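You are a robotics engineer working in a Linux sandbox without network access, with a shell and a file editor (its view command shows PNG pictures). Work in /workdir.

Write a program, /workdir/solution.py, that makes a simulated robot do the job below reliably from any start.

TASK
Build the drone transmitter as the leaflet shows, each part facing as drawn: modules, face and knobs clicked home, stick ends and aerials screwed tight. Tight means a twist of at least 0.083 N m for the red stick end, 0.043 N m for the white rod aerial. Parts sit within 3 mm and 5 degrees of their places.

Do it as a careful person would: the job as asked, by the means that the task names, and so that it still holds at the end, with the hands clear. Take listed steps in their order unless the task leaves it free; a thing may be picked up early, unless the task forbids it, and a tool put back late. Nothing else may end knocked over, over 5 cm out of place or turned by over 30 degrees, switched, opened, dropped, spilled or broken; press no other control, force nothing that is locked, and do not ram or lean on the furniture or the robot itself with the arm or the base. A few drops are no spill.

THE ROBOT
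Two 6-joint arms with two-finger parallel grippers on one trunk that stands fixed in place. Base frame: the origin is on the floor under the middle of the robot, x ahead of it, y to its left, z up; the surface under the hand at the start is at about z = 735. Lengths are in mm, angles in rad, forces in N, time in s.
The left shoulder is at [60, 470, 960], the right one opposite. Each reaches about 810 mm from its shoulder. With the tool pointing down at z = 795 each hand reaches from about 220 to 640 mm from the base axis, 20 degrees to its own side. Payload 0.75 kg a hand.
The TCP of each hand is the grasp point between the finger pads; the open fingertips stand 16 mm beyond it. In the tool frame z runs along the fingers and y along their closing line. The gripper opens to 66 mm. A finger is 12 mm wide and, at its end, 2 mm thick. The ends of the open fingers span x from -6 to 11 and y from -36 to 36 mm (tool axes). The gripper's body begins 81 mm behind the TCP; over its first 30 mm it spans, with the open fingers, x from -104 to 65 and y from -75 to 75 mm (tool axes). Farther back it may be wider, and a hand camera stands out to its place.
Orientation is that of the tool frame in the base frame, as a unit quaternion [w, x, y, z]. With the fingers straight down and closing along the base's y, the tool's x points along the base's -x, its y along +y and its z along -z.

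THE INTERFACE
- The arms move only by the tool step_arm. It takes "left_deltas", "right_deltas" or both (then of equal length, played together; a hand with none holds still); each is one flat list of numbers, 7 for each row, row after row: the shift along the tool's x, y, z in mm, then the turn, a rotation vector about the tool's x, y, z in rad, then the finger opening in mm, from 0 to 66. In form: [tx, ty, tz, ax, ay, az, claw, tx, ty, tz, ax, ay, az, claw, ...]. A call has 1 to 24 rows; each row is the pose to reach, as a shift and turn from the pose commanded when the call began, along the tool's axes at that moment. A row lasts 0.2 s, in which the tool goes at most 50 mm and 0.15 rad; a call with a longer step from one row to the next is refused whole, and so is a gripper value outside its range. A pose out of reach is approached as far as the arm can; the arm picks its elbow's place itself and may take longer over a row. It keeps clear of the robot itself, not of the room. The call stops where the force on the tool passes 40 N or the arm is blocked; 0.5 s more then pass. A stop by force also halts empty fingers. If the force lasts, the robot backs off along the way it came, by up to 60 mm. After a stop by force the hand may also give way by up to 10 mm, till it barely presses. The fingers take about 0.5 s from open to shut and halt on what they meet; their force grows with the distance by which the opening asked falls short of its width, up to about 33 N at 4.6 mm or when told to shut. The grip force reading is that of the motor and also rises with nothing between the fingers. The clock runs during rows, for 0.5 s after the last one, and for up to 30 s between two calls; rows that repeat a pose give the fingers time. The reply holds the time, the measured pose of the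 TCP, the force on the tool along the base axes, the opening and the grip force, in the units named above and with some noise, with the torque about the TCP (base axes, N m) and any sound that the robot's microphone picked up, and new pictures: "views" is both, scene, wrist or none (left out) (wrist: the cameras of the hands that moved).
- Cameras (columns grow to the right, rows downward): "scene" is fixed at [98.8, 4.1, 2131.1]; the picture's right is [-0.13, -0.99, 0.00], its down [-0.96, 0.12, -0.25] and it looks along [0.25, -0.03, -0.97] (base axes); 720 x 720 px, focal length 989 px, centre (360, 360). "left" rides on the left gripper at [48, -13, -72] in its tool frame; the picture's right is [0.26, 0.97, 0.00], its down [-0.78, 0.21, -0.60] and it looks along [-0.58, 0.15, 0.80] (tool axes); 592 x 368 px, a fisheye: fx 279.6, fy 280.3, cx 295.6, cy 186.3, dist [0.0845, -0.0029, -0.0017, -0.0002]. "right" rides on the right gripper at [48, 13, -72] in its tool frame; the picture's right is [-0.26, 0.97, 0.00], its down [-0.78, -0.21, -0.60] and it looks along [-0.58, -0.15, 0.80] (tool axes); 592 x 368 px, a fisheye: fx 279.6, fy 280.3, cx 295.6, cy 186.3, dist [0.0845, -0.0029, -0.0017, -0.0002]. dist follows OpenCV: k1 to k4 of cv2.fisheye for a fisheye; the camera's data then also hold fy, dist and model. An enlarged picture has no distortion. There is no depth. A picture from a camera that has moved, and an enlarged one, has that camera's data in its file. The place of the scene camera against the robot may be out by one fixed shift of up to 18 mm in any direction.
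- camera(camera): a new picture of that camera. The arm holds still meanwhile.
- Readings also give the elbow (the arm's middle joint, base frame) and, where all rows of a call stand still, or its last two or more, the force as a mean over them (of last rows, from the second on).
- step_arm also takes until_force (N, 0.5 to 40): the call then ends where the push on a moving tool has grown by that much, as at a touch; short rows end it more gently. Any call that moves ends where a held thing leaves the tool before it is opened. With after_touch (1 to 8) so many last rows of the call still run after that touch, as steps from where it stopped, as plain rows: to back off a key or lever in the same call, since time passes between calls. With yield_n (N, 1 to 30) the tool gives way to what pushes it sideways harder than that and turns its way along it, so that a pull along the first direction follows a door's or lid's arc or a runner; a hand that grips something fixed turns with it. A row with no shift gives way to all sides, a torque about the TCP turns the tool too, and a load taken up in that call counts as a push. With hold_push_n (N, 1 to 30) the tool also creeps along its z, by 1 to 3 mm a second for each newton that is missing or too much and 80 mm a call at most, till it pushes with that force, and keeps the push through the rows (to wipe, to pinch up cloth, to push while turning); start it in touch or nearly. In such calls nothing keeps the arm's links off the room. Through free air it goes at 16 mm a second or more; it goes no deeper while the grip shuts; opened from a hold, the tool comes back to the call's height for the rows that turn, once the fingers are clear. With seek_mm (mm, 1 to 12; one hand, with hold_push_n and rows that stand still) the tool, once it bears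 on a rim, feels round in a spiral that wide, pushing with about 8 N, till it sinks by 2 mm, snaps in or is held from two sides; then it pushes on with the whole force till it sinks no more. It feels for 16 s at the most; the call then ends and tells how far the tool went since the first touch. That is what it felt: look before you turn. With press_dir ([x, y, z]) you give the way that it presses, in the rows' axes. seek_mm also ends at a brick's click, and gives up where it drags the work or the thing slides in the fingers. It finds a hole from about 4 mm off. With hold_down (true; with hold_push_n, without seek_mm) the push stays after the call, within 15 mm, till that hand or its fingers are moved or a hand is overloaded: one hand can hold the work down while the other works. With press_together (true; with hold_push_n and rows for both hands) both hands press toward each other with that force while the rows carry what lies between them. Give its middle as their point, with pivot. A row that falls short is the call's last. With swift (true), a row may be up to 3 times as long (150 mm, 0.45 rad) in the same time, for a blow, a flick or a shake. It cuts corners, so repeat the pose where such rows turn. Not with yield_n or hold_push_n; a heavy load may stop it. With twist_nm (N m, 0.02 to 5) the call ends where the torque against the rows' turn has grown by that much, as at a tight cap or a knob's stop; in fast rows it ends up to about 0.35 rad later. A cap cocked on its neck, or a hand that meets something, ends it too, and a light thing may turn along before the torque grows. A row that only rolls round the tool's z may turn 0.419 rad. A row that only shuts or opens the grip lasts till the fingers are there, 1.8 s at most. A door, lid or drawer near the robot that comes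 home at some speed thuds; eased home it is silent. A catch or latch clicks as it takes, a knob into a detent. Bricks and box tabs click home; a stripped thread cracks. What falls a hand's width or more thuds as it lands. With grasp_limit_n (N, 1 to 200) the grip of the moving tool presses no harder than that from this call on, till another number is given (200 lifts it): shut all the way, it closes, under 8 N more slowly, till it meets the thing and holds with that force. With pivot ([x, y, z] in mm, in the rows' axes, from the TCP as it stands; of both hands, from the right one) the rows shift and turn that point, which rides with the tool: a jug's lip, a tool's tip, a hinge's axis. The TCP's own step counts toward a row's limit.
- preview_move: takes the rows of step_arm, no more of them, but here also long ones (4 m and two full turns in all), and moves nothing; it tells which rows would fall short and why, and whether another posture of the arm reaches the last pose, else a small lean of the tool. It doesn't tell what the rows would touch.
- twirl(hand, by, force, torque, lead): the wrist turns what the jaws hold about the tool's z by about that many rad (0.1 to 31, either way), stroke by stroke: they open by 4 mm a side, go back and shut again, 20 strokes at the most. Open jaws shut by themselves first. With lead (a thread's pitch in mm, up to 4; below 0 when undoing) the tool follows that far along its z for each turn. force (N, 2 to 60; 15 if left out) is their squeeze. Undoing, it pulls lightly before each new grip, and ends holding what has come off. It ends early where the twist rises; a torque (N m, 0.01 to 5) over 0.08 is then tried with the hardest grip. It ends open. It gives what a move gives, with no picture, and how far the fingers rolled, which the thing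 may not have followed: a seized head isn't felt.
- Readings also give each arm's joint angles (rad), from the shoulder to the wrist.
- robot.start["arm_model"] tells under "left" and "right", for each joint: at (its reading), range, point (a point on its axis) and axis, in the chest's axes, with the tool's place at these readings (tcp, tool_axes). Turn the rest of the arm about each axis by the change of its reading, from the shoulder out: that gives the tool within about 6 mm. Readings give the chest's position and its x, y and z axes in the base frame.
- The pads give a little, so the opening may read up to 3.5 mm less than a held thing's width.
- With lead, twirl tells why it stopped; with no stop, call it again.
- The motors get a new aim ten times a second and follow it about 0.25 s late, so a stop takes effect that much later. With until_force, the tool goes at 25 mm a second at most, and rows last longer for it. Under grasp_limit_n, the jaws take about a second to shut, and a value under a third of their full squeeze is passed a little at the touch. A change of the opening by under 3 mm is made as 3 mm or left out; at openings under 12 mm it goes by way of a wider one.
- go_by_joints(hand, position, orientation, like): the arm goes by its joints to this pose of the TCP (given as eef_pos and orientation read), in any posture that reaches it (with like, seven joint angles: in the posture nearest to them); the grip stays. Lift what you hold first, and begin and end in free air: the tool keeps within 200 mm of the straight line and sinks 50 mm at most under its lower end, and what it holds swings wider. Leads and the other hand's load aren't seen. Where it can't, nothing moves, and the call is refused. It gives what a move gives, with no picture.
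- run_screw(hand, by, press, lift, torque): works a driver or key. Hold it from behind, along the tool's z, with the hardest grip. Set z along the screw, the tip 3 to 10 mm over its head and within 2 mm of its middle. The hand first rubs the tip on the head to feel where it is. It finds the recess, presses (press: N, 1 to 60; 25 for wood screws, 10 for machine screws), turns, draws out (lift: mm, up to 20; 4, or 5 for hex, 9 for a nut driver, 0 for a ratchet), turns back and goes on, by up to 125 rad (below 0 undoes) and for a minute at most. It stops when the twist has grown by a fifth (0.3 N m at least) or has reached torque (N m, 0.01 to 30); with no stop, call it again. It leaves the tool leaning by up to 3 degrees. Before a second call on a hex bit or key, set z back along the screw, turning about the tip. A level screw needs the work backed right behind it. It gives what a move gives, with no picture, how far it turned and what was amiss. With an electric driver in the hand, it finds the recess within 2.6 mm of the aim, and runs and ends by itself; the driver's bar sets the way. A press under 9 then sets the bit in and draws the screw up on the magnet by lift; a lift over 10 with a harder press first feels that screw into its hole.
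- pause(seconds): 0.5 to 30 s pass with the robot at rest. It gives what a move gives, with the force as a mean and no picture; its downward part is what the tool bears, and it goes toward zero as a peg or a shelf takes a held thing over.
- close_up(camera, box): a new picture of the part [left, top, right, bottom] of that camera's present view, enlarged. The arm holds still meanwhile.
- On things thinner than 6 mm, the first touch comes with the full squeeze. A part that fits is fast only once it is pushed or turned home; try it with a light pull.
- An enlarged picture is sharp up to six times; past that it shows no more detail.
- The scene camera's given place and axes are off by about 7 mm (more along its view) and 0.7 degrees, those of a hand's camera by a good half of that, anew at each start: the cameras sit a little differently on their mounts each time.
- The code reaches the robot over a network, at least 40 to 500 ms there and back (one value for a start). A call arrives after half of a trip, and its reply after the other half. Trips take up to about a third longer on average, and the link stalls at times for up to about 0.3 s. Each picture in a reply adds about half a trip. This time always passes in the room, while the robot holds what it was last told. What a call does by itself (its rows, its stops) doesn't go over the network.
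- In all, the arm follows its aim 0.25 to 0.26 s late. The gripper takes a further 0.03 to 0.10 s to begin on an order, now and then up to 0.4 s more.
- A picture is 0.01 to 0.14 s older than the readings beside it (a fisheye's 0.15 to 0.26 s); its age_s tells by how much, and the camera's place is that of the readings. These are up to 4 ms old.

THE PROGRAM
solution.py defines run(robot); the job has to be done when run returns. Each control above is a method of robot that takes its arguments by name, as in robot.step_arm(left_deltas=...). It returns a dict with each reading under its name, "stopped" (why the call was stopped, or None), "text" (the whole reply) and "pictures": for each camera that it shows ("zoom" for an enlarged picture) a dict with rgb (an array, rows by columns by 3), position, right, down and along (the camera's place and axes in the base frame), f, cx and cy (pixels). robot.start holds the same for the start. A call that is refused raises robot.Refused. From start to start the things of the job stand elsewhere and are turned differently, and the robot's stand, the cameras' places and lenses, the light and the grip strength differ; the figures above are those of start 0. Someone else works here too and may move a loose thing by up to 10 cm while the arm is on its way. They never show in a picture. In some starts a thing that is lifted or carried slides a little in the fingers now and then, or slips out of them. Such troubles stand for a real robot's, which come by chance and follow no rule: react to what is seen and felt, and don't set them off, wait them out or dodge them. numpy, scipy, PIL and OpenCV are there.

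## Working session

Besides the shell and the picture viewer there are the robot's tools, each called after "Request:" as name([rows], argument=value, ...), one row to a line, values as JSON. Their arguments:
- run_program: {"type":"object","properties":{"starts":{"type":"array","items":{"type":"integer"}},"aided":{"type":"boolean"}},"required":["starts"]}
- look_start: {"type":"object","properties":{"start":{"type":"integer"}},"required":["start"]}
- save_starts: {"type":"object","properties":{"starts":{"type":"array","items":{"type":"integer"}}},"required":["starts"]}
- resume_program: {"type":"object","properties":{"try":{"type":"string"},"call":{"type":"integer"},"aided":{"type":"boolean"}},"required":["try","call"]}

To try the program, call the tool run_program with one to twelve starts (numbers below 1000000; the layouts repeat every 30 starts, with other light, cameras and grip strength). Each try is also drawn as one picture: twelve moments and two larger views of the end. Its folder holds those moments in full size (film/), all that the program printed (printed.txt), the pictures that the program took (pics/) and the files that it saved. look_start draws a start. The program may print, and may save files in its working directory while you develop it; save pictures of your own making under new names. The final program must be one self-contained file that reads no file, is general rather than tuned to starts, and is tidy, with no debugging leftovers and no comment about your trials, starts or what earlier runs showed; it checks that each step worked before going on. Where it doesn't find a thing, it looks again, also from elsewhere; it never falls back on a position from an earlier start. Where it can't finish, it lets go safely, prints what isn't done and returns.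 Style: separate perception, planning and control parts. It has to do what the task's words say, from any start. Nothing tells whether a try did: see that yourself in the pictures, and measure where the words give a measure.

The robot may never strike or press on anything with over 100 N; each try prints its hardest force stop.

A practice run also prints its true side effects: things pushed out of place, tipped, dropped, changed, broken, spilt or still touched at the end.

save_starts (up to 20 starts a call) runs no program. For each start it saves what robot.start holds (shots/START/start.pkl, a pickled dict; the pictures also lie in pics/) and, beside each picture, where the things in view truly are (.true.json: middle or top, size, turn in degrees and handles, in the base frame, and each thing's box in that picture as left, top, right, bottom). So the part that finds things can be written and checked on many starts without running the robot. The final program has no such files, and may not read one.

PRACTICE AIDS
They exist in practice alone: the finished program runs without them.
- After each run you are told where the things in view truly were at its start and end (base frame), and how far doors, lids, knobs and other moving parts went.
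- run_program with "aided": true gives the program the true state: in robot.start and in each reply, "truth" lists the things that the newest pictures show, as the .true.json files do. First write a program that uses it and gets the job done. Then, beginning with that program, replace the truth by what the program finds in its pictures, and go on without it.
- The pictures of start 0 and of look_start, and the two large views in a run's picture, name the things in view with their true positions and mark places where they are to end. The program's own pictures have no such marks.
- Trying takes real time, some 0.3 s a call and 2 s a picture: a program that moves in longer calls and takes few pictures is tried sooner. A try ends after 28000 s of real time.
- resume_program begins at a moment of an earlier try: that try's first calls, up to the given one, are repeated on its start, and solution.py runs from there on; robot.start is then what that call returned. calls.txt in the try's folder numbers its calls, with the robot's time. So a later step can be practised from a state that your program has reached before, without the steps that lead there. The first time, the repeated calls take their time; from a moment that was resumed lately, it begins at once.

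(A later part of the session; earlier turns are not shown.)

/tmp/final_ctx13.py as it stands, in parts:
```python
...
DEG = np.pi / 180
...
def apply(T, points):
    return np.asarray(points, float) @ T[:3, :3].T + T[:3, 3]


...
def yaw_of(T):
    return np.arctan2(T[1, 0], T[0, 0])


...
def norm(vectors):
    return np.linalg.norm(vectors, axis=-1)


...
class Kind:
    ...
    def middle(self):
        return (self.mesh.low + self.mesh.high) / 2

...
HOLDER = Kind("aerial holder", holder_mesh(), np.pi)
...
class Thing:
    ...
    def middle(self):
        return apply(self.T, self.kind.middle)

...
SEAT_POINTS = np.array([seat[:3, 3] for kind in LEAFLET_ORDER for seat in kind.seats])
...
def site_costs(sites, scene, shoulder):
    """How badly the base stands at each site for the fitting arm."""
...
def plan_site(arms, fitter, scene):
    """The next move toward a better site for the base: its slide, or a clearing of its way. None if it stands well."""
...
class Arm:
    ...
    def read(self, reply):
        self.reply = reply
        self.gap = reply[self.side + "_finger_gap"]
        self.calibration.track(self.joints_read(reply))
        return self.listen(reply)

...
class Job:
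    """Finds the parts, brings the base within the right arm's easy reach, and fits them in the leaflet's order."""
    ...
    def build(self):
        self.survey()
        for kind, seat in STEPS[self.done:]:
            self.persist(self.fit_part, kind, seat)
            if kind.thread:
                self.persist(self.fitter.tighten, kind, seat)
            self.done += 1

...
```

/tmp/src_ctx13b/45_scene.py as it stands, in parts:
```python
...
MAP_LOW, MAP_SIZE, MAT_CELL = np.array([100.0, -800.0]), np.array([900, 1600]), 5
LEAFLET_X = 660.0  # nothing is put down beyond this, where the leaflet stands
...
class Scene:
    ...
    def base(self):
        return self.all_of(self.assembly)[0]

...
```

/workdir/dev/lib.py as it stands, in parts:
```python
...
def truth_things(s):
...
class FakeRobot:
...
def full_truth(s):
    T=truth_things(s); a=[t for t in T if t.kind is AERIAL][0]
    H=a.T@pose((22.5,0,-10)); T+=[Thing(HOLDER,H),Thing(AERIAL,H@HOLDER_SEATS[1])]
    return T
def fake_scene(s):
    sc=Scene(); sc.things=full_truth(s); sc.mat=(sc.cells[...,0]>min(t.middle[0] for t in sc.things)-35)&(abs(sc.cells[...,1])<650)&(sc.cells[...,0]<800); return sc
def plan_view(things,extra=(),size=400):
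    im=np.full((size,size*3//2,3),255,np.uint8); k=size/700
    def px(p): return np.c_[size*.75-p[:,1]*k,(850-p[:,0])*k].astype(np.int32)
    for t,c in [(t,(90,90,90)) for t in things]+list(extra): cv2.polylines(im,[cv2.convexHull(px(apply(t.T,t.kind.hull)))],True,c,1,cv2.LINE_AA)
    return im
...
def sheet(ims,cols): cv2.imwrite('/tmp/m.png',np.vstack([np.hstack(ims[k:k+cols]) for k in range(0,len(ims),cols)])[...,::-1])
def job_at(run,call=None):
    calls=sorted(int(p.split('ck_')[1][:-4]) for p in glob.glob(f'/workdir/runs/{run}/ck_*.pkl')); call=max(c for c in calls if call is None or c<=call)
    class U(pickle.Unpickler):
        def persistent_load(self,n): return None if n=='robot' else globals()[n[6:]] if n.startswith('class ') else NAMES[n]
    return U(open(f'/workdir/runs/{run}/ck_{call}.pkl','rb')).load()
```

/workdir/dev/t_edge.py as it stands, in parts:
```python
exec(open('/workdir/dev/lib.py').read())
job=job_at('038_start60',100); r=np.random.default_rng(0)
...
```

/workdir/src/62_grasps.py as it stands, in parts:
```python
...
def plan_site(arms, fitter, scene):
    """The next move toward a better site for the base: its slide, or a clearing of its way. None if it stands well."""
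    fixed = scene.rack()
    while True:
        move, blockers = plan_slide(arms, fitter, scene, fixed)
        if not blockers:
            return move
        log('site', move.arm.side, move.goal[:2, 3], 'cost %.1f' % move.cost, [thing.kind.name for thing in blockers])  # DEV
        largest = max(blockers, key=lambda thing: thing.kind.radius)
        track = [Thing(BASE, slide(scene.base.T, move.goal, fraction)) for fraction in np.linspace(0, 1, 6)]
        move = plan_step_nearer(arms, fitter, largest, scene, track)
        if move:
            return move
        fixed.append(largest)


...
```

Request:
run_program(starts=[20,21,22,23,24,25,26,27,28,29])

```text
start 20: the program ran to its end; ended at 3284 s after 2734 calls; force stops 0; side effects: none; picture: runs/051_start20/film.png
truly, at the start (base frame, mm): grey transmitter base middle [605.0, -37.0, 749.0], turned -101.0 degrees; green transmitter board middle [677.0, 189.0, 743.0], turned -108.0 degrees; teal transmitter battery middle [444.0, 154.0, 747.0], turned 54.0 degrees; control stick unit middle [588.0, 165.0, 762.0], turned -24.0 degrees; orange toggle switch unit middle [420.0, 241.0, 761.0], turned -150.0 degrees; silver vibration motor middle [491.0, 261.0, 748.0], turned 30.0 degrees; control stick unit middle [703.0, 320.0, 762.0], turned -41.0 degrees; orange toggle switch unit middle [482.0, 417.0, 761.0], turned -78.0 degrees; silver vibration motor middle [475.0, 349.0, 748.0], turned -18.0 degrees; blue display module middle [390.0, 38.0, 744.0], turned -173.0 degrees; silver radio module middle [580.0, 225.0, 744.0], turned 160.0 degrees; cream transmitter face middle [576.0, -323.0, 751.0], turned -76.0 degrees; red stick end middle [463.0, -117.0, 741.0], turned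 -165.0 degrees; yellow-topped knob middle [387.0, -349.0, 742.0], turned 87.0 degrees; white rod aerial middle [418.0, -241.0, 793.0], turned -122.0 degrees; red stick end middle [388.0, 121.0, 741.0], turned -71.0 degrees
truly, at the end (base frame, mm): grey transmitter base middle [426.0, -102.0, 749.0], turned -88.0 degrees; green transmitter board middle [430.0, -102.0, 749.0], turned -88.0 degrees; teal transmitter battery middle [369.0, -105.0, 753.0], turned -88.0 degrees; control stick unit middle [422.0, -50.0, 768.0], turned 91.0 degrees; orange toggle switch unit middle [465.0, -45.0, 767.0], turned 92.0 degrees; silver vibration motor middle [371.0, -48.0, 754.0], turned 18.0 degrees; control stick unit middle [426.0, -154.0, 768.0], turned -89.0 degrees; orange toggle switch unit middle [469.0, -156.0, 767.0], turned 92.0 degrees; silver vibration motor middle [375.0, -160.0, 754.0], turned -119.0 degrees; blue display module middle [412.0, -102.0, 760.0], turned -88.0 degrees; silver radio module middle [449.0, -101.0, 759.0], turned -88.0 degrees; cream transmitter face middle [416.0, -103.0, 772.0], turned -88.0 degrees; red stick end middle [422.0, -50.0, 795.0], turned -171.0 degrees; yellow-topped knob middle [467.0, -74.0, 782.0], turned -47.0 degrees; white rod aerial middle [519.0, -257.0, 783.0], turned -120.0 degrees; red stick end middle [426.0, -154.0, 795.0], turned -142.0 degrees
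Stopped: one step takes too many moves. Not done: aerial, aerial

start 21: the program ran to its end; ended at 2827 s after 1830 calls; force stops 0; side effects: none; picture: runs/051_start21/film.png
truly, at the start (base frame, mm): grey transmitter base middle [558.0, -41.0, 749.0], turned -92.0 degrees; green transmitter board middle [511.0, 219.0, 743.0], turned -40.0 degrees; teal transmitter battery middle [367.0, 32.0, 747.0], turned 65.0 degrees; control stick unit middle [691.0, 255.0, 762.0], turned 153.0 degrees; orange toggle switch unit middle [404.0, 285.0, 761.0], turned -163.0 degrees; silver vibration motor middle [504.0, 78.0, 748.0], turned -132.0 degrees; control stick unit middle [583.0, 94.0, 762.0], turned -81.0 degrees; orange toggle switch unit middle [377.0, 133.0, 761.0], turned -79.0 degrees; silver vibration motor middle [363.0, -44.0, 748.0], turned -103.0 degrees; blue display module middle [475.0, 336.0, 744.0], turned 168.0 degrees; silver radio module middle [666.0, 350.0, 744.0], turned 77.0 degrees; cream transmitter face middle [600.0, -348.0, 751.0], turned 6.0 degrees; red stick end middle [320.0, -177.0, 741.0], turned -28.0 degrees; yellow-topped knob middle [404.0, -515.0, 742.0], turned 158.0 degrees; white rod aerial middle [375.0, -331.0, 793.0], turned -114.0 degrees; red stick end middle [389.0, -162.0, 741.0], turned 86.0 degrees
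truly, at the end (base frame, mm): grey transmitter base middle [419.0, -194.0, 749.0], turned -144.0 degrees; green transmitter board middle [421.0, -197.0, 749.0], turned -144.0 degrees; teal transmitter battery middle [385.0, -148.0, 753.0], turned -144.0 degrees; control stick unit middle [376.0, -223.0, 768.0], turned -144.0 degrees; orange toggle switch unit middle [398.0, -260.0, 767.0], turned 36.0 degrees; silver vibration motor middle [342.0, -184.0, 754.0], turned -141.0 degrees; control stick unit middle [459.0, -161.0, 768.0], turned -144.0 degrees; orange toggle switch unit middle [488.0, -193.0, 767.0], turned -143.0 degrees; silver vibration motor middle [432.0, -118.0, 754.0], turned -144.0 degrees; blue display module middle [410.0, -183.0, 760.0], turned -144.0 degrees; silver radio module middle [432.0, -212.0, 759.0], turned 36.0 degrees; cream transmitter face middle [413.0, -185.0, 772.0], turned -143.0 degrees; red stick end middle [459.0, -161.0, 795.0], turned 164.0 degrees; yellow-topped knob middle [465.0, -211.0, 782.0], turned 165.0 degrees; white rod aerial middle [429.0, -274.0, 803.0], turned -112.0 degrees; red stick end middle [376.0, -223.0, 795.0], turned 119.0 degrees
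The transmitter is built.

start 22: the program ran to its end; ended at 3167 s after 1885 calls; force stops 0; side effects: none; picture: runs/051_start22/film.png
truly, at the start (base frame, mm): grey transmitter base middle [527.0, 60.0, 749.0], turned 0.0 degrees; green transmitter board middle [708.0, 183.0, 743.0], turned -162.0 degrees; teal transmitter battery middle [377.0, -77.0, 747.0], turned 14.0 degrees; control stick unit middle [429.0, 256.0, 762.0], turned -81.0 degrees; orange toggle switch unit middle [583.0, 217.0, 761.0], turned 37.0 degrees; silver vibration motor middle [648.0, 155.0, 748.0], turned 138.0 degrees; control stick unit middle [471.0, 384.0, 762.0], turned -36.0 degrees; orange toggle switch unit middle [644.0, 307.0, 761.0], turned 162.0 degrees; silver vibration motor middle [497.0, 266.0, 748.0], turned 130.0 degrees; blue display module middle [628.0, 352.0, 744.0], turned -166.0 degrees; silver radio module middle [508.0, 193.0, 744.0], turned -126.0 degrees; cream transmitter face middle [650.0, -188.0, 751.0], turned -177.0 degrees; red stick end middle [512.0, -299.0, 741.0], turned 19.0 degrees; yellow-topped knob middle [438.0, -455.0, 742.0], turned -32.0 degrees; white rod aerial middle [450.0, -356.0, 793.0], turned -89.0 degrees; red stick end middle [432.0, -260.0, 741.0], turned 162.0 degrees
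truly, at the end (base frame, mm): grey transmitter base middle [412.0, -194.0, 749.0], turned 0.0 degrees; green transmitter board middle [412.0, -191.0, 749.0], turned 0.0 degrees; teal transmitter battery middle [411.0, -252.0, 753.0], turned 0.0 degrees; control stick unit middle [360.0, -196.0, 768.0], turned 180.0 degrees; orange toggle switch unit middle [356.0, -153.0, 767.0], turned 0.0 degrees; silver vibration motor middle [468.0, -248.0, 754.0], turned 77.0 degrees; control stick unit middle [464.0, -197.0, 768.0], turned 180.0 degrees; orange toggle switch unit middle [468.0, -154.0, 767.0], turned 0.0 degrees; silver vibration motor middle [356.0, -247.0, 754.0], turned 26.0 degrees; blue display module middle [412.0, -209.0, 760.0], turned 0.0 degrees; silver radio module middle [412.0, -172.0, 759.0], turned 180.0 degrees; cream transmitter face middle [412.0, -205.0, 772.0], turned 0.0 degrees; red stick end middle [464.0, -197.0, 795.0], turned -97.0 degrees; yellow-topped knob middle [385.0, -153.0, 782.0], turned -117.0 degrees; white rod aerial middle [452.0, -124.0, 803.0], turned -60.0 degrees; red stick end middle [360.0, -196.0, 795.0], turned 111.0 degrees
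The transmitter is built.

start 23: the program ran to its end; ended at 2453 s after 1797 calls; force stops 0; side effects: none; picture: runs/051_start23/film.png
truly, at the start (base frame, mm): grey transmitter base middle [498.0, 108.0, 749.0], turned -150.0 degrees; green transmitter board middle [697.0, 354.0, 743.0], turned -38.0 degrees; teal transmitter battery middle [333.0, 266.0, 747.0], turned 24.0 degrees; control stick unit middle [379.0, 462.0, 762.0], turned 14.0 degrees; orange toggle switch unit middle [279.0, 343.0, 761.0], turned -139.0 degrees; silver vibration motor middle [426.0, 557.0, 748.0], turned -67.0 degrees; control stick unit middle [341.0, 180.0, 762.0], turned -13.0 degrees; orange toggle switch unit middle [504.0, 344.0, 761.0], turned 162.0 degrees; silver vibration motor middle [455.0, 346.0, 748.0], turned -165.0 degrees; blue display module middle [423.0, 260.0, 744.0], turned 56.0 degrees; silver radio module middle [487.0, 269.0, 744.0], turned 153.0 degrees; cream transmitter face middle [483.0, -162.0, 751.0], turned 98.0 degrees; red stick end middle [370.0, -49.0, 741.0], turned -7.0 degrees; yellow-topped knob middle [308.0, 118.0, 742.0], turned 148.0 degrees; white rod aerial middle [339.0, -160.0, 793.0], turned -93.0 degrees; red stick end middle [314.0, -103.0, 741.0], turned 126.0 degrees
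truly, at the end (base frame, mm): grey transmitter base middle [493.0, -343.0, 749.0], turned -155.0 degrees; green transmitter board middle [495.0, -346.0, 749.0], turned -155.0 degrees; teal transmitter battery middle [469.0, -291.0, 753.0], turned -155.0 degrees; control stick unit middle [445.0, -363.0, 768.0], turned 24.0 degrees; orange toggle switch unit middle [561.0, -356.0, 767.0], turned -155.0 degrees; silver vibration motor middle [420.0, -318.0, 754.0], turned -90.0 degrees; control stick unit middle [539.0, -319.0, 768.0], turned 25.0 degrees; orange toggle switch unit middle [459.0, -404.0, 767.0], turned -155.0 degrees; silver vibration motor middle [522.0, -271.0, 754.0], turned 130.0 degrees; blue display module middle [487.0, -330.0, 760.0], turned -155.0 degrees; silver radio module middle [503.0, -364.0, 759.0], turned 24.0 degrees; cream transmitter face middle [489.0, -333.0, 772.0], turned -155.0 degrees; red stick end middle [539.0, -319.0, 795.0], turned -38.0 degrees; yellow-topped knob middle [487.0, -392.0, 782.0], turned -92.0 degrees; white rod aerial middle [487.0, -424.0, 803.0], turned -126.0 degrees; red stick end middle [445.0, -363.0, 795.0], turned -27.0 degrees
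The transmitter is built.

start 24: the program ran to its end; ended at 2784 s after 1925 calls; force stops 0; side effects: none; picture: runs/051_start24/film.png
truly, at the start (base frame, mm): grey transmitter base middle [514.0, 157.0, 749.0], turned -89.0 degrees; green transmitter board middle [673.0, 500.0, 743.0], turned 140.0 degrees; teal transmitter battery middle [435.0, 473.0, 747.0], turned -102.0 degrees; control stick unit middle [370.0, 588.0, 762.0], turned -178.0 degrees; orange toggle switch unit middle [533.0, 275.0, 761.0], turned -128.0 degrees; silver vibration motor middle [310.0, 395.0, 748.0], turned 94.0 degrees; control stick unit middle [529.0, 430.0, 762.0], turned -160.0 degrees; orange toggle switch unit middle [632.0, 240.0, 761.0], turned 105.0 degrees; silver vibration motor middle [632.0, 166.0, 748.0], turned 129.0 degrees; blue display module middle [376.0, 357.0, 744.0], turned 163.0 degrees; silver radio module middle [511.0, 510.0, 744.0], turned -173.0 degrees; cream transmitter face middle [603.0, -71.0, 751.0], turned 118.0 degrees; red stick end middle [464.0, -172.0, 741.0], turned 167.0 degrees; yellow-topped knob middle [381.0, -20.0, 742.0], turned 83.0 degrees; white rod aerial middle [306.0, -98.0, 793.0], turned -81.0 degrees; red stick end middle [368.0, 184.0, 741.0], turned -167.0 degrees
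truly, at the end (base frame, mm): grey transmitter base middle [442.0, -178.0, 749.0], turned -125.0 degrees; green transmitter board middle [445.0, -180.0, 749.0], turned -125.0 degrees; teal transmitter battery middle [394.0, -145.0, 753.0], turned -125.0 degrees; control stick unit middle [410.0, -219.0, 768.0], turned -125.0 degrees; orange toggle switch unit middle [507.0, -155.0, 767.0], turned -125.0 degrees; silver vibration motor middle [366.0, -193.0, 754.0], turned 149.0 degrees; control stick unit middle [469.0, -134.0, 768.0], turned -125.0 degrees; orange toggle switch unit middle [443.0, -247.0, 767.0], turned 55.0 degrees; silver vibration motor middle [430.0, -102.0, 754.0], turned 28.0 degrees; blue display module middle [430.0, -170.0, 760.0], turned -125.0 degrees; silver radio module middle [460.0, -191.0, 759.0], turned -125.0 degrees; cream transmitter face middle [433.0, -172.0, 772.0], turned -125.0 degrees; red stick end middle [469.0, -134.0, 795.0], turned -57.0 degrees; yellow-topped knob middle [491.0, -180.0, 782.0], turned 77.0 degrees; white rod aerial middle [477.0, -251.0, 803.0], turned -110.0 degrees; red stick end middle [410.0, -219.0, 795.0], turned -1.0 degrees
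The transmitter is built.

start 25: the program ran to its end; ended at 2356 s after 1622 calls; force stops 0; side effects: none; picture: runs/051_start25/film.png
truly, at the start (base frame, mm): grey transmitter base middle [461.0, -115.0, 749.0], turned -87.0 degrees; green transmitter board middle [334.0, 223.0, 743.0], turned -123.0 degrees; teal transmitter battery middle [291.0, -222.0, 747.0], turned 48.0 degrees; control stick unit middle [375.0, 64.0, 762.0], turned -130.0 degrees; orange toggle switch unit middle [449.0, 353.0, 761.0], turned 57.0 degrees; silver vibration motor middle [403.0, 123.0, 748.0], turned 5.0 degrees; control stick unit middle [471.0, 203.0, 762.0], turned 61.0 degrees; orange toggle switch unit middle [624.0, -75.0, 761.0], turned 48.0 degrees; silver vibration motor middle [607.0, -137.0, 748.0], turned 25.0 degrees; blue display module middle [265.0, 33.0, 744.0], turned 102.0 degrees; silver radio module middle [570.0, 69.0, 744.0], turned -41.0 degrees; cream transmitter face middle [524.0, -331.0, 751.0], turned 68.0 degrees; red stick end middle [330.0, -113.0, 741.0], turned 123.0 degrees; yellow-topped knob middle [306.0, -540.0, 742.0], turned 140.0 degrees; white rod aerial middle [274.0, -411.0, 793.0], turned -75.0 degrees; red stick end middle [332.0, -13.0, 741.0], turned 19.0 degrees
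truly, at the end (base frame, mm): grey transmitter base middle [380.0, -182.0, 749.0], turned -90.0 degrees; green transmitter board middle [384.0, -182.0, 749.0], turned -90.0 degrees; teal transmitter battery middle [323.0, -183.0, 753.0], turned -90.0 degrees; control stick unit middle [377.0, -130.0, 768.0], turned 90.0 degrees; orange toggle switch unit middle [421.0, -238.0, 767.0], turned 90.0 degrees; silver vibration motor middle [327.0, -238.0, 754.0], turned -35.0 degrees; control stick unit middle [378.0, -234.0, 768.0], turned 90.0 degrees; orange toggle switch unit middle [420.0, -126.0, 767.0], turned 91.0 degrees; blue display module middle [366.0, -182.0, 760.0], turned -90.0 degrees; silver radio module middle [403.0, -182.0, 759.0], turned -90.0 degrees; cream transmitter face middle [369.0, -182.0, 772.0], turned -90.0 degrees; red stick end middle [377.0, -130.0, 795.0], turned -173.0 degrees; yellow-topped knob middle [421.0, -155.0, 782.0], turned -155.0 degrees; white rod aerial middle [450.0, -142.0, 803.0], turned 16.0 degrees; red stick end middle [378.0, -234.0, 795.0], turned 98.0 degrees; yellow-topped knob middle [422.0, -209.0, 782.0], turned -133.0 degrees
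The transmitter is built.

start 26: the program ran to its end; ended at 2394 s after 1672 calls; force stops 0; side effects: none; picture: runs/051_start26/film.png
truly, at the start (base frame, mm): grey transmitter base middle [405.0, -3.0, 749.0], turned 83.0 degrees; green transmitter board middle [263.0, 256.0, 743.0], turned -12.0 degrees; teal transmitter battery middle [585.0, 249.0, 747.0], turned 57.0 degrees; control stick unit middle [378.0, 277.0, 762.0], turned -174.0 degrees; orange toggle switch unit middle [355.0, 128.0, 761.0], turned -179.0 degrees; silver vibration motor middle [410.0, 391.0, 748.0], turned 173.0 degrees; control stick unit middle [401.0, 451.0, 762.0], turned 3.0 degrees; orange toggle switch unit middle [356.0, 179.0, 761.0], turned -13.0 degrees; silver vibration motor middle [554.0, 91.0, 748.0], turned 117.0 degrees; blue display module middle [463.0, 147.0, 744.0], turned -98.0 degrees; silver radio module middle [277.0, 15.0, 744.0], turned -72.0 degrees; cream transmitter face middle [533.0, -384.0, 751.0], turned -135.0 degrees; red stick end middle [374.0, -203.0, 741.0], turned 144.0 degrees; yellow-topped knob middle [508.0, -228.0, 742.0], turned -105.0 degrees; white rod aerial middle [300.0, -268.0, 793.0], turned -98.0 degrees; red stick end middle [240.0, 135.0, 741.0], turned -87.0 degrees
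truly, at the end (base frame, mm): grey transmitter base middle [382.0, -161.0, 749.0], turned 52.0 degrees; green transmitter board middle [379.0, -159.0, 749.0], turned 52.0 degrees; teal transmitter battery middle [427.0, -197.0, 753.0], turned 52.0 degrees; control stick unit middle [352.0, -204.0, 768.0], turned -128.0 degrees; orange toggle switch unit middle [316.0, -180.0, 767.0], turned -128.0 degrees; silver vibration motor middle [459.0, -150.0, 754.0], turned -168.0 degrees; control stick unit middle [416.0, -122.0, 768.0], turned 52.0 degrees; orange toggle switch unit middle [385.0, -92.0, 767.0], turned 51.0 degrees; silver vibration motor middle [390.0, -239.0, 754.0], turned 51.0 degrees; blue display module middle [394.0, -170.0, 760.0], turned 52.0 degrees; silver radio module middle [365.0, -147.0, 759.0], turned -128.0 degrees; cream transmitter face middle [390.0, -168.0, 772.0], turned 51.0 degrees; red stick end middle [352.0, -204.0, 795.0], turned 90.0 degrees; yellow-topped knob middle [333.0, -156.0, 782.0], turned -84.0 degrees; white rod aerial middle [351.0, -86.0, 803.0], turned -70.0 degrees; red stick end middle [416.0, -122.0, 795.0], turned -1.0 degrees
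The transmitter is built.

start 27: the program ran to its end; ended at 2396 s after 1729 calls; force stops 0; side effects: none; picture: runs/051_start27/film.png
truly, at the start (base frame, mm): grey transmitter base middle [469.0, -78.0, 749.0], turned 104.0 degrees; green transmitter board middle [423.0, 253.0, 743.0], turned 146.0 degrees; teal transmitter battery middle [565.0, 134.0, 747.0], turned 158.0 degrees; control stick unit middle [373.0, 136.0, 762.0], turned -8.0 degrees; orange toggle switch unit middle [460.0, 383.0, 761.0], turned -32.0 degrees; silver vibration motor middle [421.0, -260.0, 748.0], turned -20.0 degrees; control stick unit middle [316.0, 239.0, 762.0], turned 91.0 degrees; orange toggle switch unit middle [600.0, 341.0, 761.0], turned 142.0 degrees; silver vibration motor middle [472.0, 165.0, 748.0], turned 45.0 degrees; blue display module middle [593.0, 243.0, 744.0], turned 60.0 degrees; silver radio module middle [255.0, 84.0, 744.0], turned 14.0 degrees; cream transmitter face middle [565.0, -325.0, 751.0], turned -71.0 degrees; red stick end middle [315.0, -53.0, 741.0], turned -81.0 degrees; yellow-topped knob middle [339.0, -112.0, 742.0], turned -134.0 degrees; white rod aerial middle [352.0, -242.0, 793.0], turned -100.0 degrees; red stick end middle [243.0, -366.0, 741.0], turned -133.0 degrees
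truly, at the end (base frame, mm): grey transmitter base middle [296.0, -108.0, 749.0], turned 86.0 degrees; green transmitter board middle [293.0, -108.0, 749.0], turned 86.0 degrees; teal transmitter battery middle [353.0, -111.0, 753.0], turned 86.0 degrees; control stick unit middle [295.0, -160.0, 768.0], turned 86.0 degrees; orange toggle switch unit middle [252.0, -161.0, 767.0], turned 86.0 degrees; silver vibration motor middle [345.0, -167.0, 754.0], turned 131.0 degrees; control stick unit middle [302.0, -56.0, 768.0], turned 86.0 degrees; orange toggle switch unit middle [260.0, -49.0, 767.0], turned 86.0 degrees; silver vibration motor middle [353.0, -55.0, 754.0], turned 52.0 degrees; blue display module middle [311.0, -109.0, 760.0], turned 86.0 degrees; silver radio module middle [274.0, -107.0, 759.0], turned 86.0 degrees; cream transmitter face middle [306.0, -109.0, 772.0], turned 86.0 degrees; red stick end middle [295.0, -160.0, 795.0], turned 139.0 degrees; yellow-topped knob middle [253.0, -132.0, 782.0], turned -58.0 degrees; white rod aerial middle [228.0, -63.0, 803.0], turned -64.0 degrees; red stick end middle [302.0, -56.0, 795.0], turned 16.0 degrees
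The transmitter is built.

start 28: the program ran to its end; ended at 2449 s after 1686 calls; force stops 0; side effects: none; picture: runs/051_start28/film.png
truly, at the start (base frame, mm): grey transmitter base middle [439.0, -40.0, 749.0], turned -91.0 degrees; green transmitter board middle [590.0, 56.0, 743.0], turned 12.0 degrees; teal transmitter battery middle [327.0, 135.0, 747.0], turned 135.0 degrees; control stick unit middle [406.0, 273.0, 762.0], turned 21.0 degrees; orange toggle switch unit middle [476.0, 327.0, 761.0], turned 96.0 degrees; silver vibration motor middle [290.0, -83.0, 748.0], turned 52.0 degrees; control stick unit middle [327.0, 393.0, 762.0], turned 103.0 degrees; orange toggle switch unit middle [604.0, 370.0, 761.0], turned 149.0 degrees; silver vibration motor middle [324.0, 293.0, 748.0], turned 82.0 degrees; blue display module middle [607.0, -16.0, 744.0], turned -5.0 degrees; silver radio module middle [312.0, 232.0, 744.0], turned -33.0 degrees; cream transmitter face middle [566.0, -341.0, 751.0], turned 89.0 degrees; red stick end middle [427.0, -200.0, 741.0], turned 12.0 degrees; yellow-topped knob middle [417.0, -338.0, 742.0], turned 173.0 degrees; white rod aerial middle [362.0, -291.0, 793.0], turned -103.0 degrees; red stick end middle [336.0, -177.0, 741.0], turned 106.0 degrees
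truly, at the end (base frame, mm): grey transmitter base middle [377.0, -153.0, 749.0], turned -110.0 degrees; teal transmitter battery middle [323.0, -133.0, 753.0], turned -110.0 degrees; control stick unit middle [392.0, -103.0, 768.0], turned 70.0 degrees; orange toggle switch unit middle [434.0, -114.0, 767.0], turned 70.0 degrees; silver vibration motor middle [345.0, -82.0, 754.0], turned 96.0 degrees; control stick unit middle [357.0, -201.0, 768.0], turned -110.0 degrees; orange toggle switch unit middle [396.0, -219.0, 767.0], turned 70.0 degrees; silver vibration motor middle [308.0, -187.0, 754.0], turned 103.0 degrees; blue display module middle [363.0, -148.0, 760.0], turned -109.0 degrees; silver radio module middle [398.0, -160.0, 759.0], turned 70.0 degrees; cream transmitter face middle [367.0, -149.0, 772.0], turned -109.0 degrees; red stick end middle [357.0, -201.0, 795.0], turned 93.0 degrees; yellow-topped knob middle [425.0, -141.0, 782.0], turned 50.0 degrees; white rod aerial middle [430.0, -214.0, 803.0], turned -94.0 degrees; red stick end middle [392.0, -103.0, 795.0], turned 139.0 degrees; yellow-topped knob middle [407.0, -192.0, 782.0], turned 50.0 degrees
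The transmitter is built.

start 29: the program ran to its end; ended at 2965 s after 1821 calls; force stops 0; side effects: none; picture: runs/051_start29/film.png
truly, at the start (base frame, mm): grey transmitter base middle [502.0, -72.0, 749.0], turned 153.0 degrees; green transmitter board middle [364.0, 236.0, 743.0], turned -17.0 degrees; teal transmitter battery middle [522.0, 125.0, 747.0], turned 63.0 degrees; control stick unit middle [394.0, 120.0, 762.0], turned -146.0 degrees; orange toggle switch unit middle [469.0, 109.0, 761.0], turned -130.0 degrees; silver vibration motor middle [614.0, 126.0, 748.0], turned 139.0 degrees; control stick unit middle [447.0, 243.0, 762.0], turned 37.0 degrees; orange toggle switch unit middle [541.0, 284.0, 761.0], turned -175.0 degrees; silver vibration motor middle [343.0, -1.0, 748.0], turned -40.0 degrees; blue display module middle [614.0, 240.0, 744.0], turned 179.0 degrees; silver radio module middle [538.0, 190.0, 744.0], turned -20.0 degrees; cream transmitter face middle [542.0, -297.0, 751.0], turned -87.0 degrees; red stick end middle [465.0, -452.0, 741.0], turned 10.0 degrees; yellow-topped knob middle [423.0, -218.0, 742.0], turned 13.0 degrees; white rod aerial middle [389.0, -345.0, 793.0], turned -120.0 degrees; red stick end middle [342.0, -71.0, 741.0], turned -112.0 degrees
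truly, at the end (base frame, mm): grey transmitter base middle [369.0, -166.0, 749.0], turned 179.0 degrees; green transmitter board middle [369.0, -170.0, 749.0], turned 179.0 degrees; teal transmitter battery middle [370.0, -109.0, 753.0], turned 179.0 degrees; control stick unit middle [420.0, -164.0, 768.0], turned 179.0 degrees; orange toggle switch unit middle [424.0, -207.0, 767.0], turned 179.0 degrees; silver vibration motor middle [314.0, -112.0, 754.0], turned 124.0 degrees; control stick unit middle [317.0, -163.0, 768.0], turned -1.0 degrees; orange toggle switch unit middle [312.0, -206.0, 767.0], turned 179.0 degrees; silver vibration motor middle [425.0, -114.0, 754.0], turned -69.0 degrees; blue display module middle [369.0, -152.0, 760.0], turned 179.0 degrees; silver radio module middle [368.0, -189.0, 759.0], turned -1.0 degrees; cream transmitter face middle [369.0, -156.0, 772.0], turned 179.0 degrees; red stick end middle [317.0, -163.0, 795.0], turned 178.0 degrees; yellow-topped knob middle [341.0, -208.0, 782.0], turned 61.0 degrees; white rod aerial middle [328.0, -236.0, 803.0], turned -91.0 degrees; red stick end middle [420.0, -164.0, 795.0], turned -24.0 degrees
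The transmitter is built.
```

View /workdir/runs/051_start20/film.png

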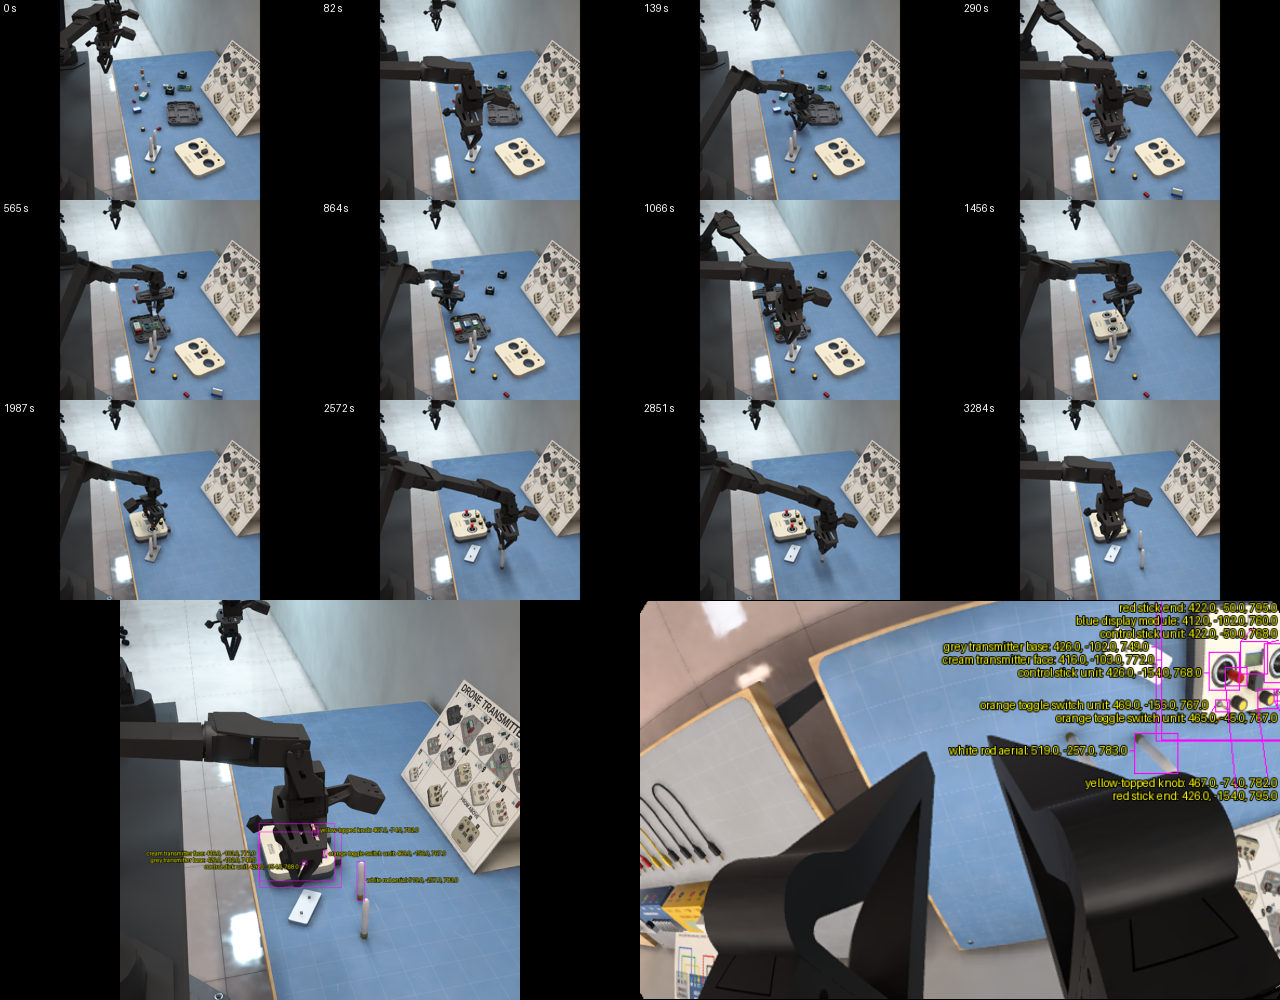

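Request:
save_starts(starts=[20,21,22,23,24,25,26,27,28,29])

```text
shots/20: start.pkl, pics/000_scene.true.json, pics/000_right.true.json, pics/000_left.true.json
shots/21: start.pkl, pics/000_scene.true.json, pics/000_right.true.json, pics/000_left.true.json
shots/22: start.pkl, pics/000_scene.true.json, pics/000_right.true.json, pics/000_left.true.json
shots/23: start.pkl, pics/000_scene.true.json, pics/000_right.true.json, pics/000_left.true.json
shots/24: start.pkl, pics/000_scene.true.json, pics/000_right.true.json, pics/000_left.true.json
shots/25: start.pkl, pics/000_scene.true.json, pics/000_right.true.json, pics/000_left.true.json
shots/26: start.pkl, pics/000_scene.true.json, pics/000_right.true.json, pics/000_left.true.json
shots/27: start.pkl, pics/000_scene.true.json, pics/000_right.true.json, pics/000_left.true.json
shots/28: start.pkl, pics/000_scene.true.json, pics/000_right.true.json, pics/000_left.true.json
shots/29: start.pkl, pics/000_scene.true.json, pics/000_right.true.json, pics/000_left.true.json
```

```bash
cd /workdir; cat > /tmp/t9.py <<'E'
exec(open('/workdir/dev/lib.py').read())
job=Job(FakeRobot(20)); sc=job.scene=fake_scene(20); F=job.fitter
sc.mat=(sc.cells[...,0]>300)&(abs(sc.cells[...,1])<650)&(sc.cells[...,0]<850)
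def rep(): 
    d=norm(apply(sc.base.T,SEAT_POINTS)[:,:2]-F.chain.shoulder[:2]); print(' base',sc.base.T[:2,3],'yaw %.0f'%(yaw_of(sc.base.T)/DEG),'maxd %.0f'%d.max(),'cost %.1f'%site_costs(sc.base.T[None],sc,F.chain.shoulder)[0])
ims=[plan_view(sc.things)]
for x0 in (210,300,330):
  job=Job(FakeRobot(20)); sc=job.scene=fake_scene(20); F=job.fitter
  sc.mat=(sc.cells[...,0]>x0)&(abs(sc.cells[...,1])<650)&(sc.cells[...,0]<850)
  print('mat from',x0)
  for n in range(10):
    m=plan_site(job.workers,F,sc)
    if not m: break
    print(m.arm.side,m.thing.kind.name,m.goal[:2,3],'%.1f'%m.cost); m.thing.T=m.goal
    if m.thing is sc.base: rep()
  ims.append(plan_view(sc.things))
sheet(ims,2)
E
python3 /tmp/t9.py; sed -n '/^class Scene/,/^def /p' src/45_scene.py | head -120
```

```text
mat from 210
right stick end [ 458.   -369.71] 10.3
left base [ 345. -120.] 6.7
 base [ 345. -120.] yaw -116 maxd 519 cost 1.2
mat from 300
right stick end [ 458.   -369.71] 10.3
left base [ 390. -105.] 13.5
 base [ 390. -105.] yaw -101 maxd 570 cost 8.2
mat from 330
right stick end [ 458.   -369.71] 10.3
left base [ 420. -105.] 27.1
 base [ 420. -105.] yaw -101 maxd 593 cost 22.5
class Scene:
    """The things found so far, the parts that have become one with the base, and where bare mat has been seen."""

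    def __init__(self):
        self.things = []
        self.assembly, self.fitted = BASE, []
        self.glimpses = []  # blobs that were seen only in part or could not be told
        self.cells = MAP_LOW + (np.indices(MAP_SIZE // MAT_CELL).transpose(1, 2, 0) + 0.5) * MAT_CELL
        self.bare, self.mat = np.zeros((2, *self.cells.shape[:2]), bool)

    def all_of(self, kind):
        return [thing for thing in self.things if thing.kind is kind]

    def besides(self, *things):
        return [thing for thing in self.things if thing not in things]

    @property
    def base(self):
        return self.all_of(self.assembly)[0]

    def lacking(self):
        """The kinds of which fewer have been found than there are."""
        return [kind for kind in (self.assembly, HOLDER, *LEAFLET_ORDER)
                if len(self.all_of(kind)) + self.fitted.count(kind) < max(len(kind.seats), 1)]

    def leads(self):
        """Where something was glimpsed that no known thing accounts for, the largest first."""
        points = []
        for blob in sorted(self.glimpses, key=lambda blob: -blob.area):
            new = not self.around(blob.middle, 5) and all(norm(blob.middle - point) > 60 for point in points)
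            if new and blob.middle[0] < LEAFLET_X:
                points.append(blob.middle)
        self.glimpses = []
        return points[:4]

    def rack(self):
        """The holder and the aerials that stand on it."""
        holders = self.all_of(HOLDER)
        return holders + [aerial for aerial in self.all_of(AERIAL) for holder in holders
                          if aerial.upright and norm((aerial.middle - holder.middle)[:2]) < 35]

    def astray(self, thing):
        """Whether a loose part lies on or against something where it does not belong."""
        return (thing.askew or not thing.on_table) and thing not in self.rack()

    def accounts_for(self, thing):
        """Whether a find is a known part, loose or fitted."""
        kind = thing.kind
        known = [self.base.T @ seat for seat in kind.seats[:self.fitted.count(kind)]]
        known += [other.T for other in self.all_of(kind)]
        return any(norm(apply(T, kind.middle) - thing.middle) < 10 + kind.size / 4 for T in known)

    def expected(self, point, any_way):
        """The kinds that may turn up at a point: those that are lacking, and those that may have been moved there.

        Unless they may lie any way, the aerials that are not known to be elsewhere stand on the holder.
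        """
        near = [thing.kind for thing in self.things if thing.kind.radius < 60 and thing.kind is not AERIAL
                and norm((thing.middle - point)[:2]) < 125]
        kinds = list(dict.fromkeys(self.lacking() + near))
        pinned = 2 - self.fitted.count(AERIAL) - sum(aerial not in self.rack() for aerial in self.all_of(AERIAL))
        if any_way:
            return kinds + LOADED_HOLDERS[1:pinned + 1] * (HOLDER in kinds)
        return [LOADED_HOLDERS[pinned] if kind is HOLDER else kind for kind in kinds if kind is not AERIAL]

    def add(self, thing):
        """Takes in a thing; if its kind is complete, it stands for the nearest one of them."""
        if thing.kind in LOADED_HOLDERS:
            aerials = [Thing(AERIAL, thing.T @ seat) for seat in HOLDER_SEATS[:LOADED_HOLDERS.index(thing.kind)]]
            self.things = self.besides(*self.rack()) + [Thing(HOLDER, thing.T)] + aerials
        elif thing.kind in self.lacking():
            self.things.append(thing)
        else:
            min(self.all_of(thing.kind), key=lambda other: norm(other.middle - thing.middle)).T = thing.T

    def forget(self, thing):
        """Drops a thing that is no longer where it was; the holder and its aerials go together."""
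        self.things = self.besides(*self.rack()) if thing in self.rack() else self.besides(thing)

    def join_to_base(self, thing, seat):
        base = self.base
        base.kind = self.assembly = replace(base.kind, mesh=join(base.kind.mesh, thing.kind.mesh.moved(seat)))
        self.things.remove(thing)
        self.fitted.append(thing.kind)

    def around(self, point, reach, without=None):
        """The shapes of the things near a point."""
        return [thing.mesh for thing in self.things
                if thing is not without and norm((thing.middle - point)[:2]) < reach + thing.kind.radius]

    def note_mat(self, view):
        local = view.local(np.dstack([self.cells, np.full(self.bare.shape, TABLE_Z)]))
        pixels = view.pixels(local)
        seen = view.inside(pixels, 2) & (norm(local) < 2 * (view.T[2, 3] - TABLE_Z)) & (local[..., 2] > 0)
        mat = cv2.erode((view.mat & ~silhouette(view, view.hand.quads, 6)).astype(np.uint8), np.ones((3, 3), np.uint8))
        self.bare |= seen & (sample(mat, pixels) > 0)
        bare = cv2.morphologyEx(self.bare.astype(np.uint8), cv2.MORPH_OPEN, np.ones((3, 3), np.uint8))
        count, labels, stats, _ = cv2.connectedComponentsWithStats(bare)
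        if count > 1:
            largest = (labels == 1 + stats[1:, cv2.CC_STAT_AREA].argmax()).astype(np.uint8)
            self.mat[:] = cv2.erode(cv2.fillConvexPoly(largest, cv2.convexHull(cv2.findNonZero(largest)), 1), None)

    def room(self, things):
        """A map of the distance to the nearest of some things or to the edge of the mat."""
        free = (self.mat & (self.cells[..., 0] < LEAFLET_X)).astype(np.uint8)
        for thing in things:
            cells = (apply(thing.T, thing.kind.hull)[:, :2] - MAP_LOW) // MAT_CELL
            cv2.fillConvexPoly(free, cv2.convexHull(cells[:, ::-1].astype(np.int32)), 0)
        return cv2.distanceTransform(free, cv2.DIST_L2, 5) * MAT_CELL
```

```bash
cd /workdir; cat > /tmp/t10.py <<'E'
exec(open('/workdir/dev/lib.py').read())
seen={}; M={}
for run in sorted(glob.glob('runs/04[569]_*')+glob.glob('runs/050_*')):
    s=int(run.split('start')[1])%30
    if s in seen: continue
    seen[s]=1; job=job_at(run[5:]); sc=job.scene; M[s]=sc.mat
for s in sorted(M):
    m=M[s]; X=sc.cells[...,0]; Y=sc.cells[...,1]
    near=[X[m&(abs(Y-y)<10)].min() if (m&(abs(Y-y)<10)).any() else -1 for y in (300,0,-300)]
    T=truth_things(s); print(s,'near',np.array(near).astype(int),'y',int(Y[m].min()),int(Y[m].max()),'minx',int(min(t.middle[0] for t in T)),end=' | ' if s%2==0 else '\n')
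pickle.dump(M,open('/workdir/dev/mats.pkl','wb'))
print(); print(MAP_LOW,MAP_SIZE,MAT_CELL,LEAFLET_X)
for s in range(20,30):
    T=truth_things(s); print(s,'minx',int(min(t.middle[0] for t in T)),'holder',[t.middle[:2].round() for t in full_truth(s) if t.kind is HOLDER][0],end=' | ')
E
python3 /tmp/t10.py; grep -n -A8 "^def on_map" src/45_scene.py; grep -n "SEAT_POINTS\|plan_site\|site_costs" src/*.py dev/*.py | cut -c1-110
```

```text
0 near [277 277 277] y -682 582 minx 325 | 1 near [282 277 277] y -682 582 minx 304
2 near [277 277 277] y -582 682 minx 280 | 3 near [227 227 227] y -532 732 minx 278
4 near [227 227 227] y -782 482 minx 244 | 5 near [277 277 277] y -727 532 minx 285
6 near [282 277 277] y -732 532 minx 285 | 7 near [277 277 277] y -682 582 minx 281
8 near [227 227 227] y -632 632 minx 283 | 9 near [282 277 277] y -732 532 minx 271
10 near [277 277 277] y -682 582 minx 293 | 11 near [277 277 277] y -582 682 minx 305
12 near [277 277 277] y -682 582 minx 312 | 13 near [227 227 227] y -732 532 minx 246
14 near [277 277 277] y -777 482 minx 322 | 15 near [227 227 227] y -582 682 minx 267
16 near [227 227 227] y -632 632 minx 274 | 17 near [277 277 277] y -632 632 minx 292
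18 near [277 277 277] y -632 632 minx 288 | 19 near [277 277 277] y -682 582 minx 294

[ 100. -800.] [ 900 1600] 5 660.0
20 minx 387 holder [ 406. -260.] | 21 minx 320 holder [ 366. -352.] | 22 minx 377 holder [ 450. -378.] | 23 minx 279 holder [ 338. -182.] | 24 minx 306 holder [ 310. -120.] | 25 minx 265 holder [ 280. -433.] | 26 minx 240 holder [ 297. -290.] | 27 minx 243 holder [ 348. -264.] | 28 minx 290 holder [ 357. -313.] | 29 minx 342 holder [ 378. -364.] | 12:def on_map(grid, points):
13-    """The values of a map of the table at points."""
14-    cells = np.clip((points[..., :2] - MAP_LOW) // MAT_CELL, 0, np.array(grid.shape) - 1).astype(int)
15-    return grid[cells[..., 0], cells[..., 1]]
16-
17-
18-def off_mat(view, pixels):
19-    """Which pixels look past the near edge or the sides of the mat."""
20-    points = view.on_plane(pixels)
src/62_grasps.py:232:SEAT_POINTS = np.array([seat[:3, 3] for kind in LEAFLET_ORDER for seat in kind.seats])
src/62_grasps.py:254:def site_costs(sites, scene, shoulder):
src/62_grasps.py:257:                      for points in (SEAT_POINTS, BASE_CORNERS))
src/62_grasps.py:270:    costs = site_costs(sites, scene, fitter.chain.shoulder)
src/62_grasps.py:299:def plan_site(arms, fitter, scene):
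src/80_job.py:109:            move = plan_site(self.workers, self.fitter, self.scene)
dev/fuzz.py:46:    return job,'%d %s moves %d maxd %d %s'%(seed,ok,n[0],norm(apply(sc.base.T,SEAT_POINTS)[:,:2
dev/t_plan.py:7:        m=plan_site(arms,R,sc)
dev/t_plan.py:13:    out.append('maxd %d'%norm(apply(sc.base.T,SEAT_POINTS)[:,:2]-R.chain.shoulder[:2]).max())
```

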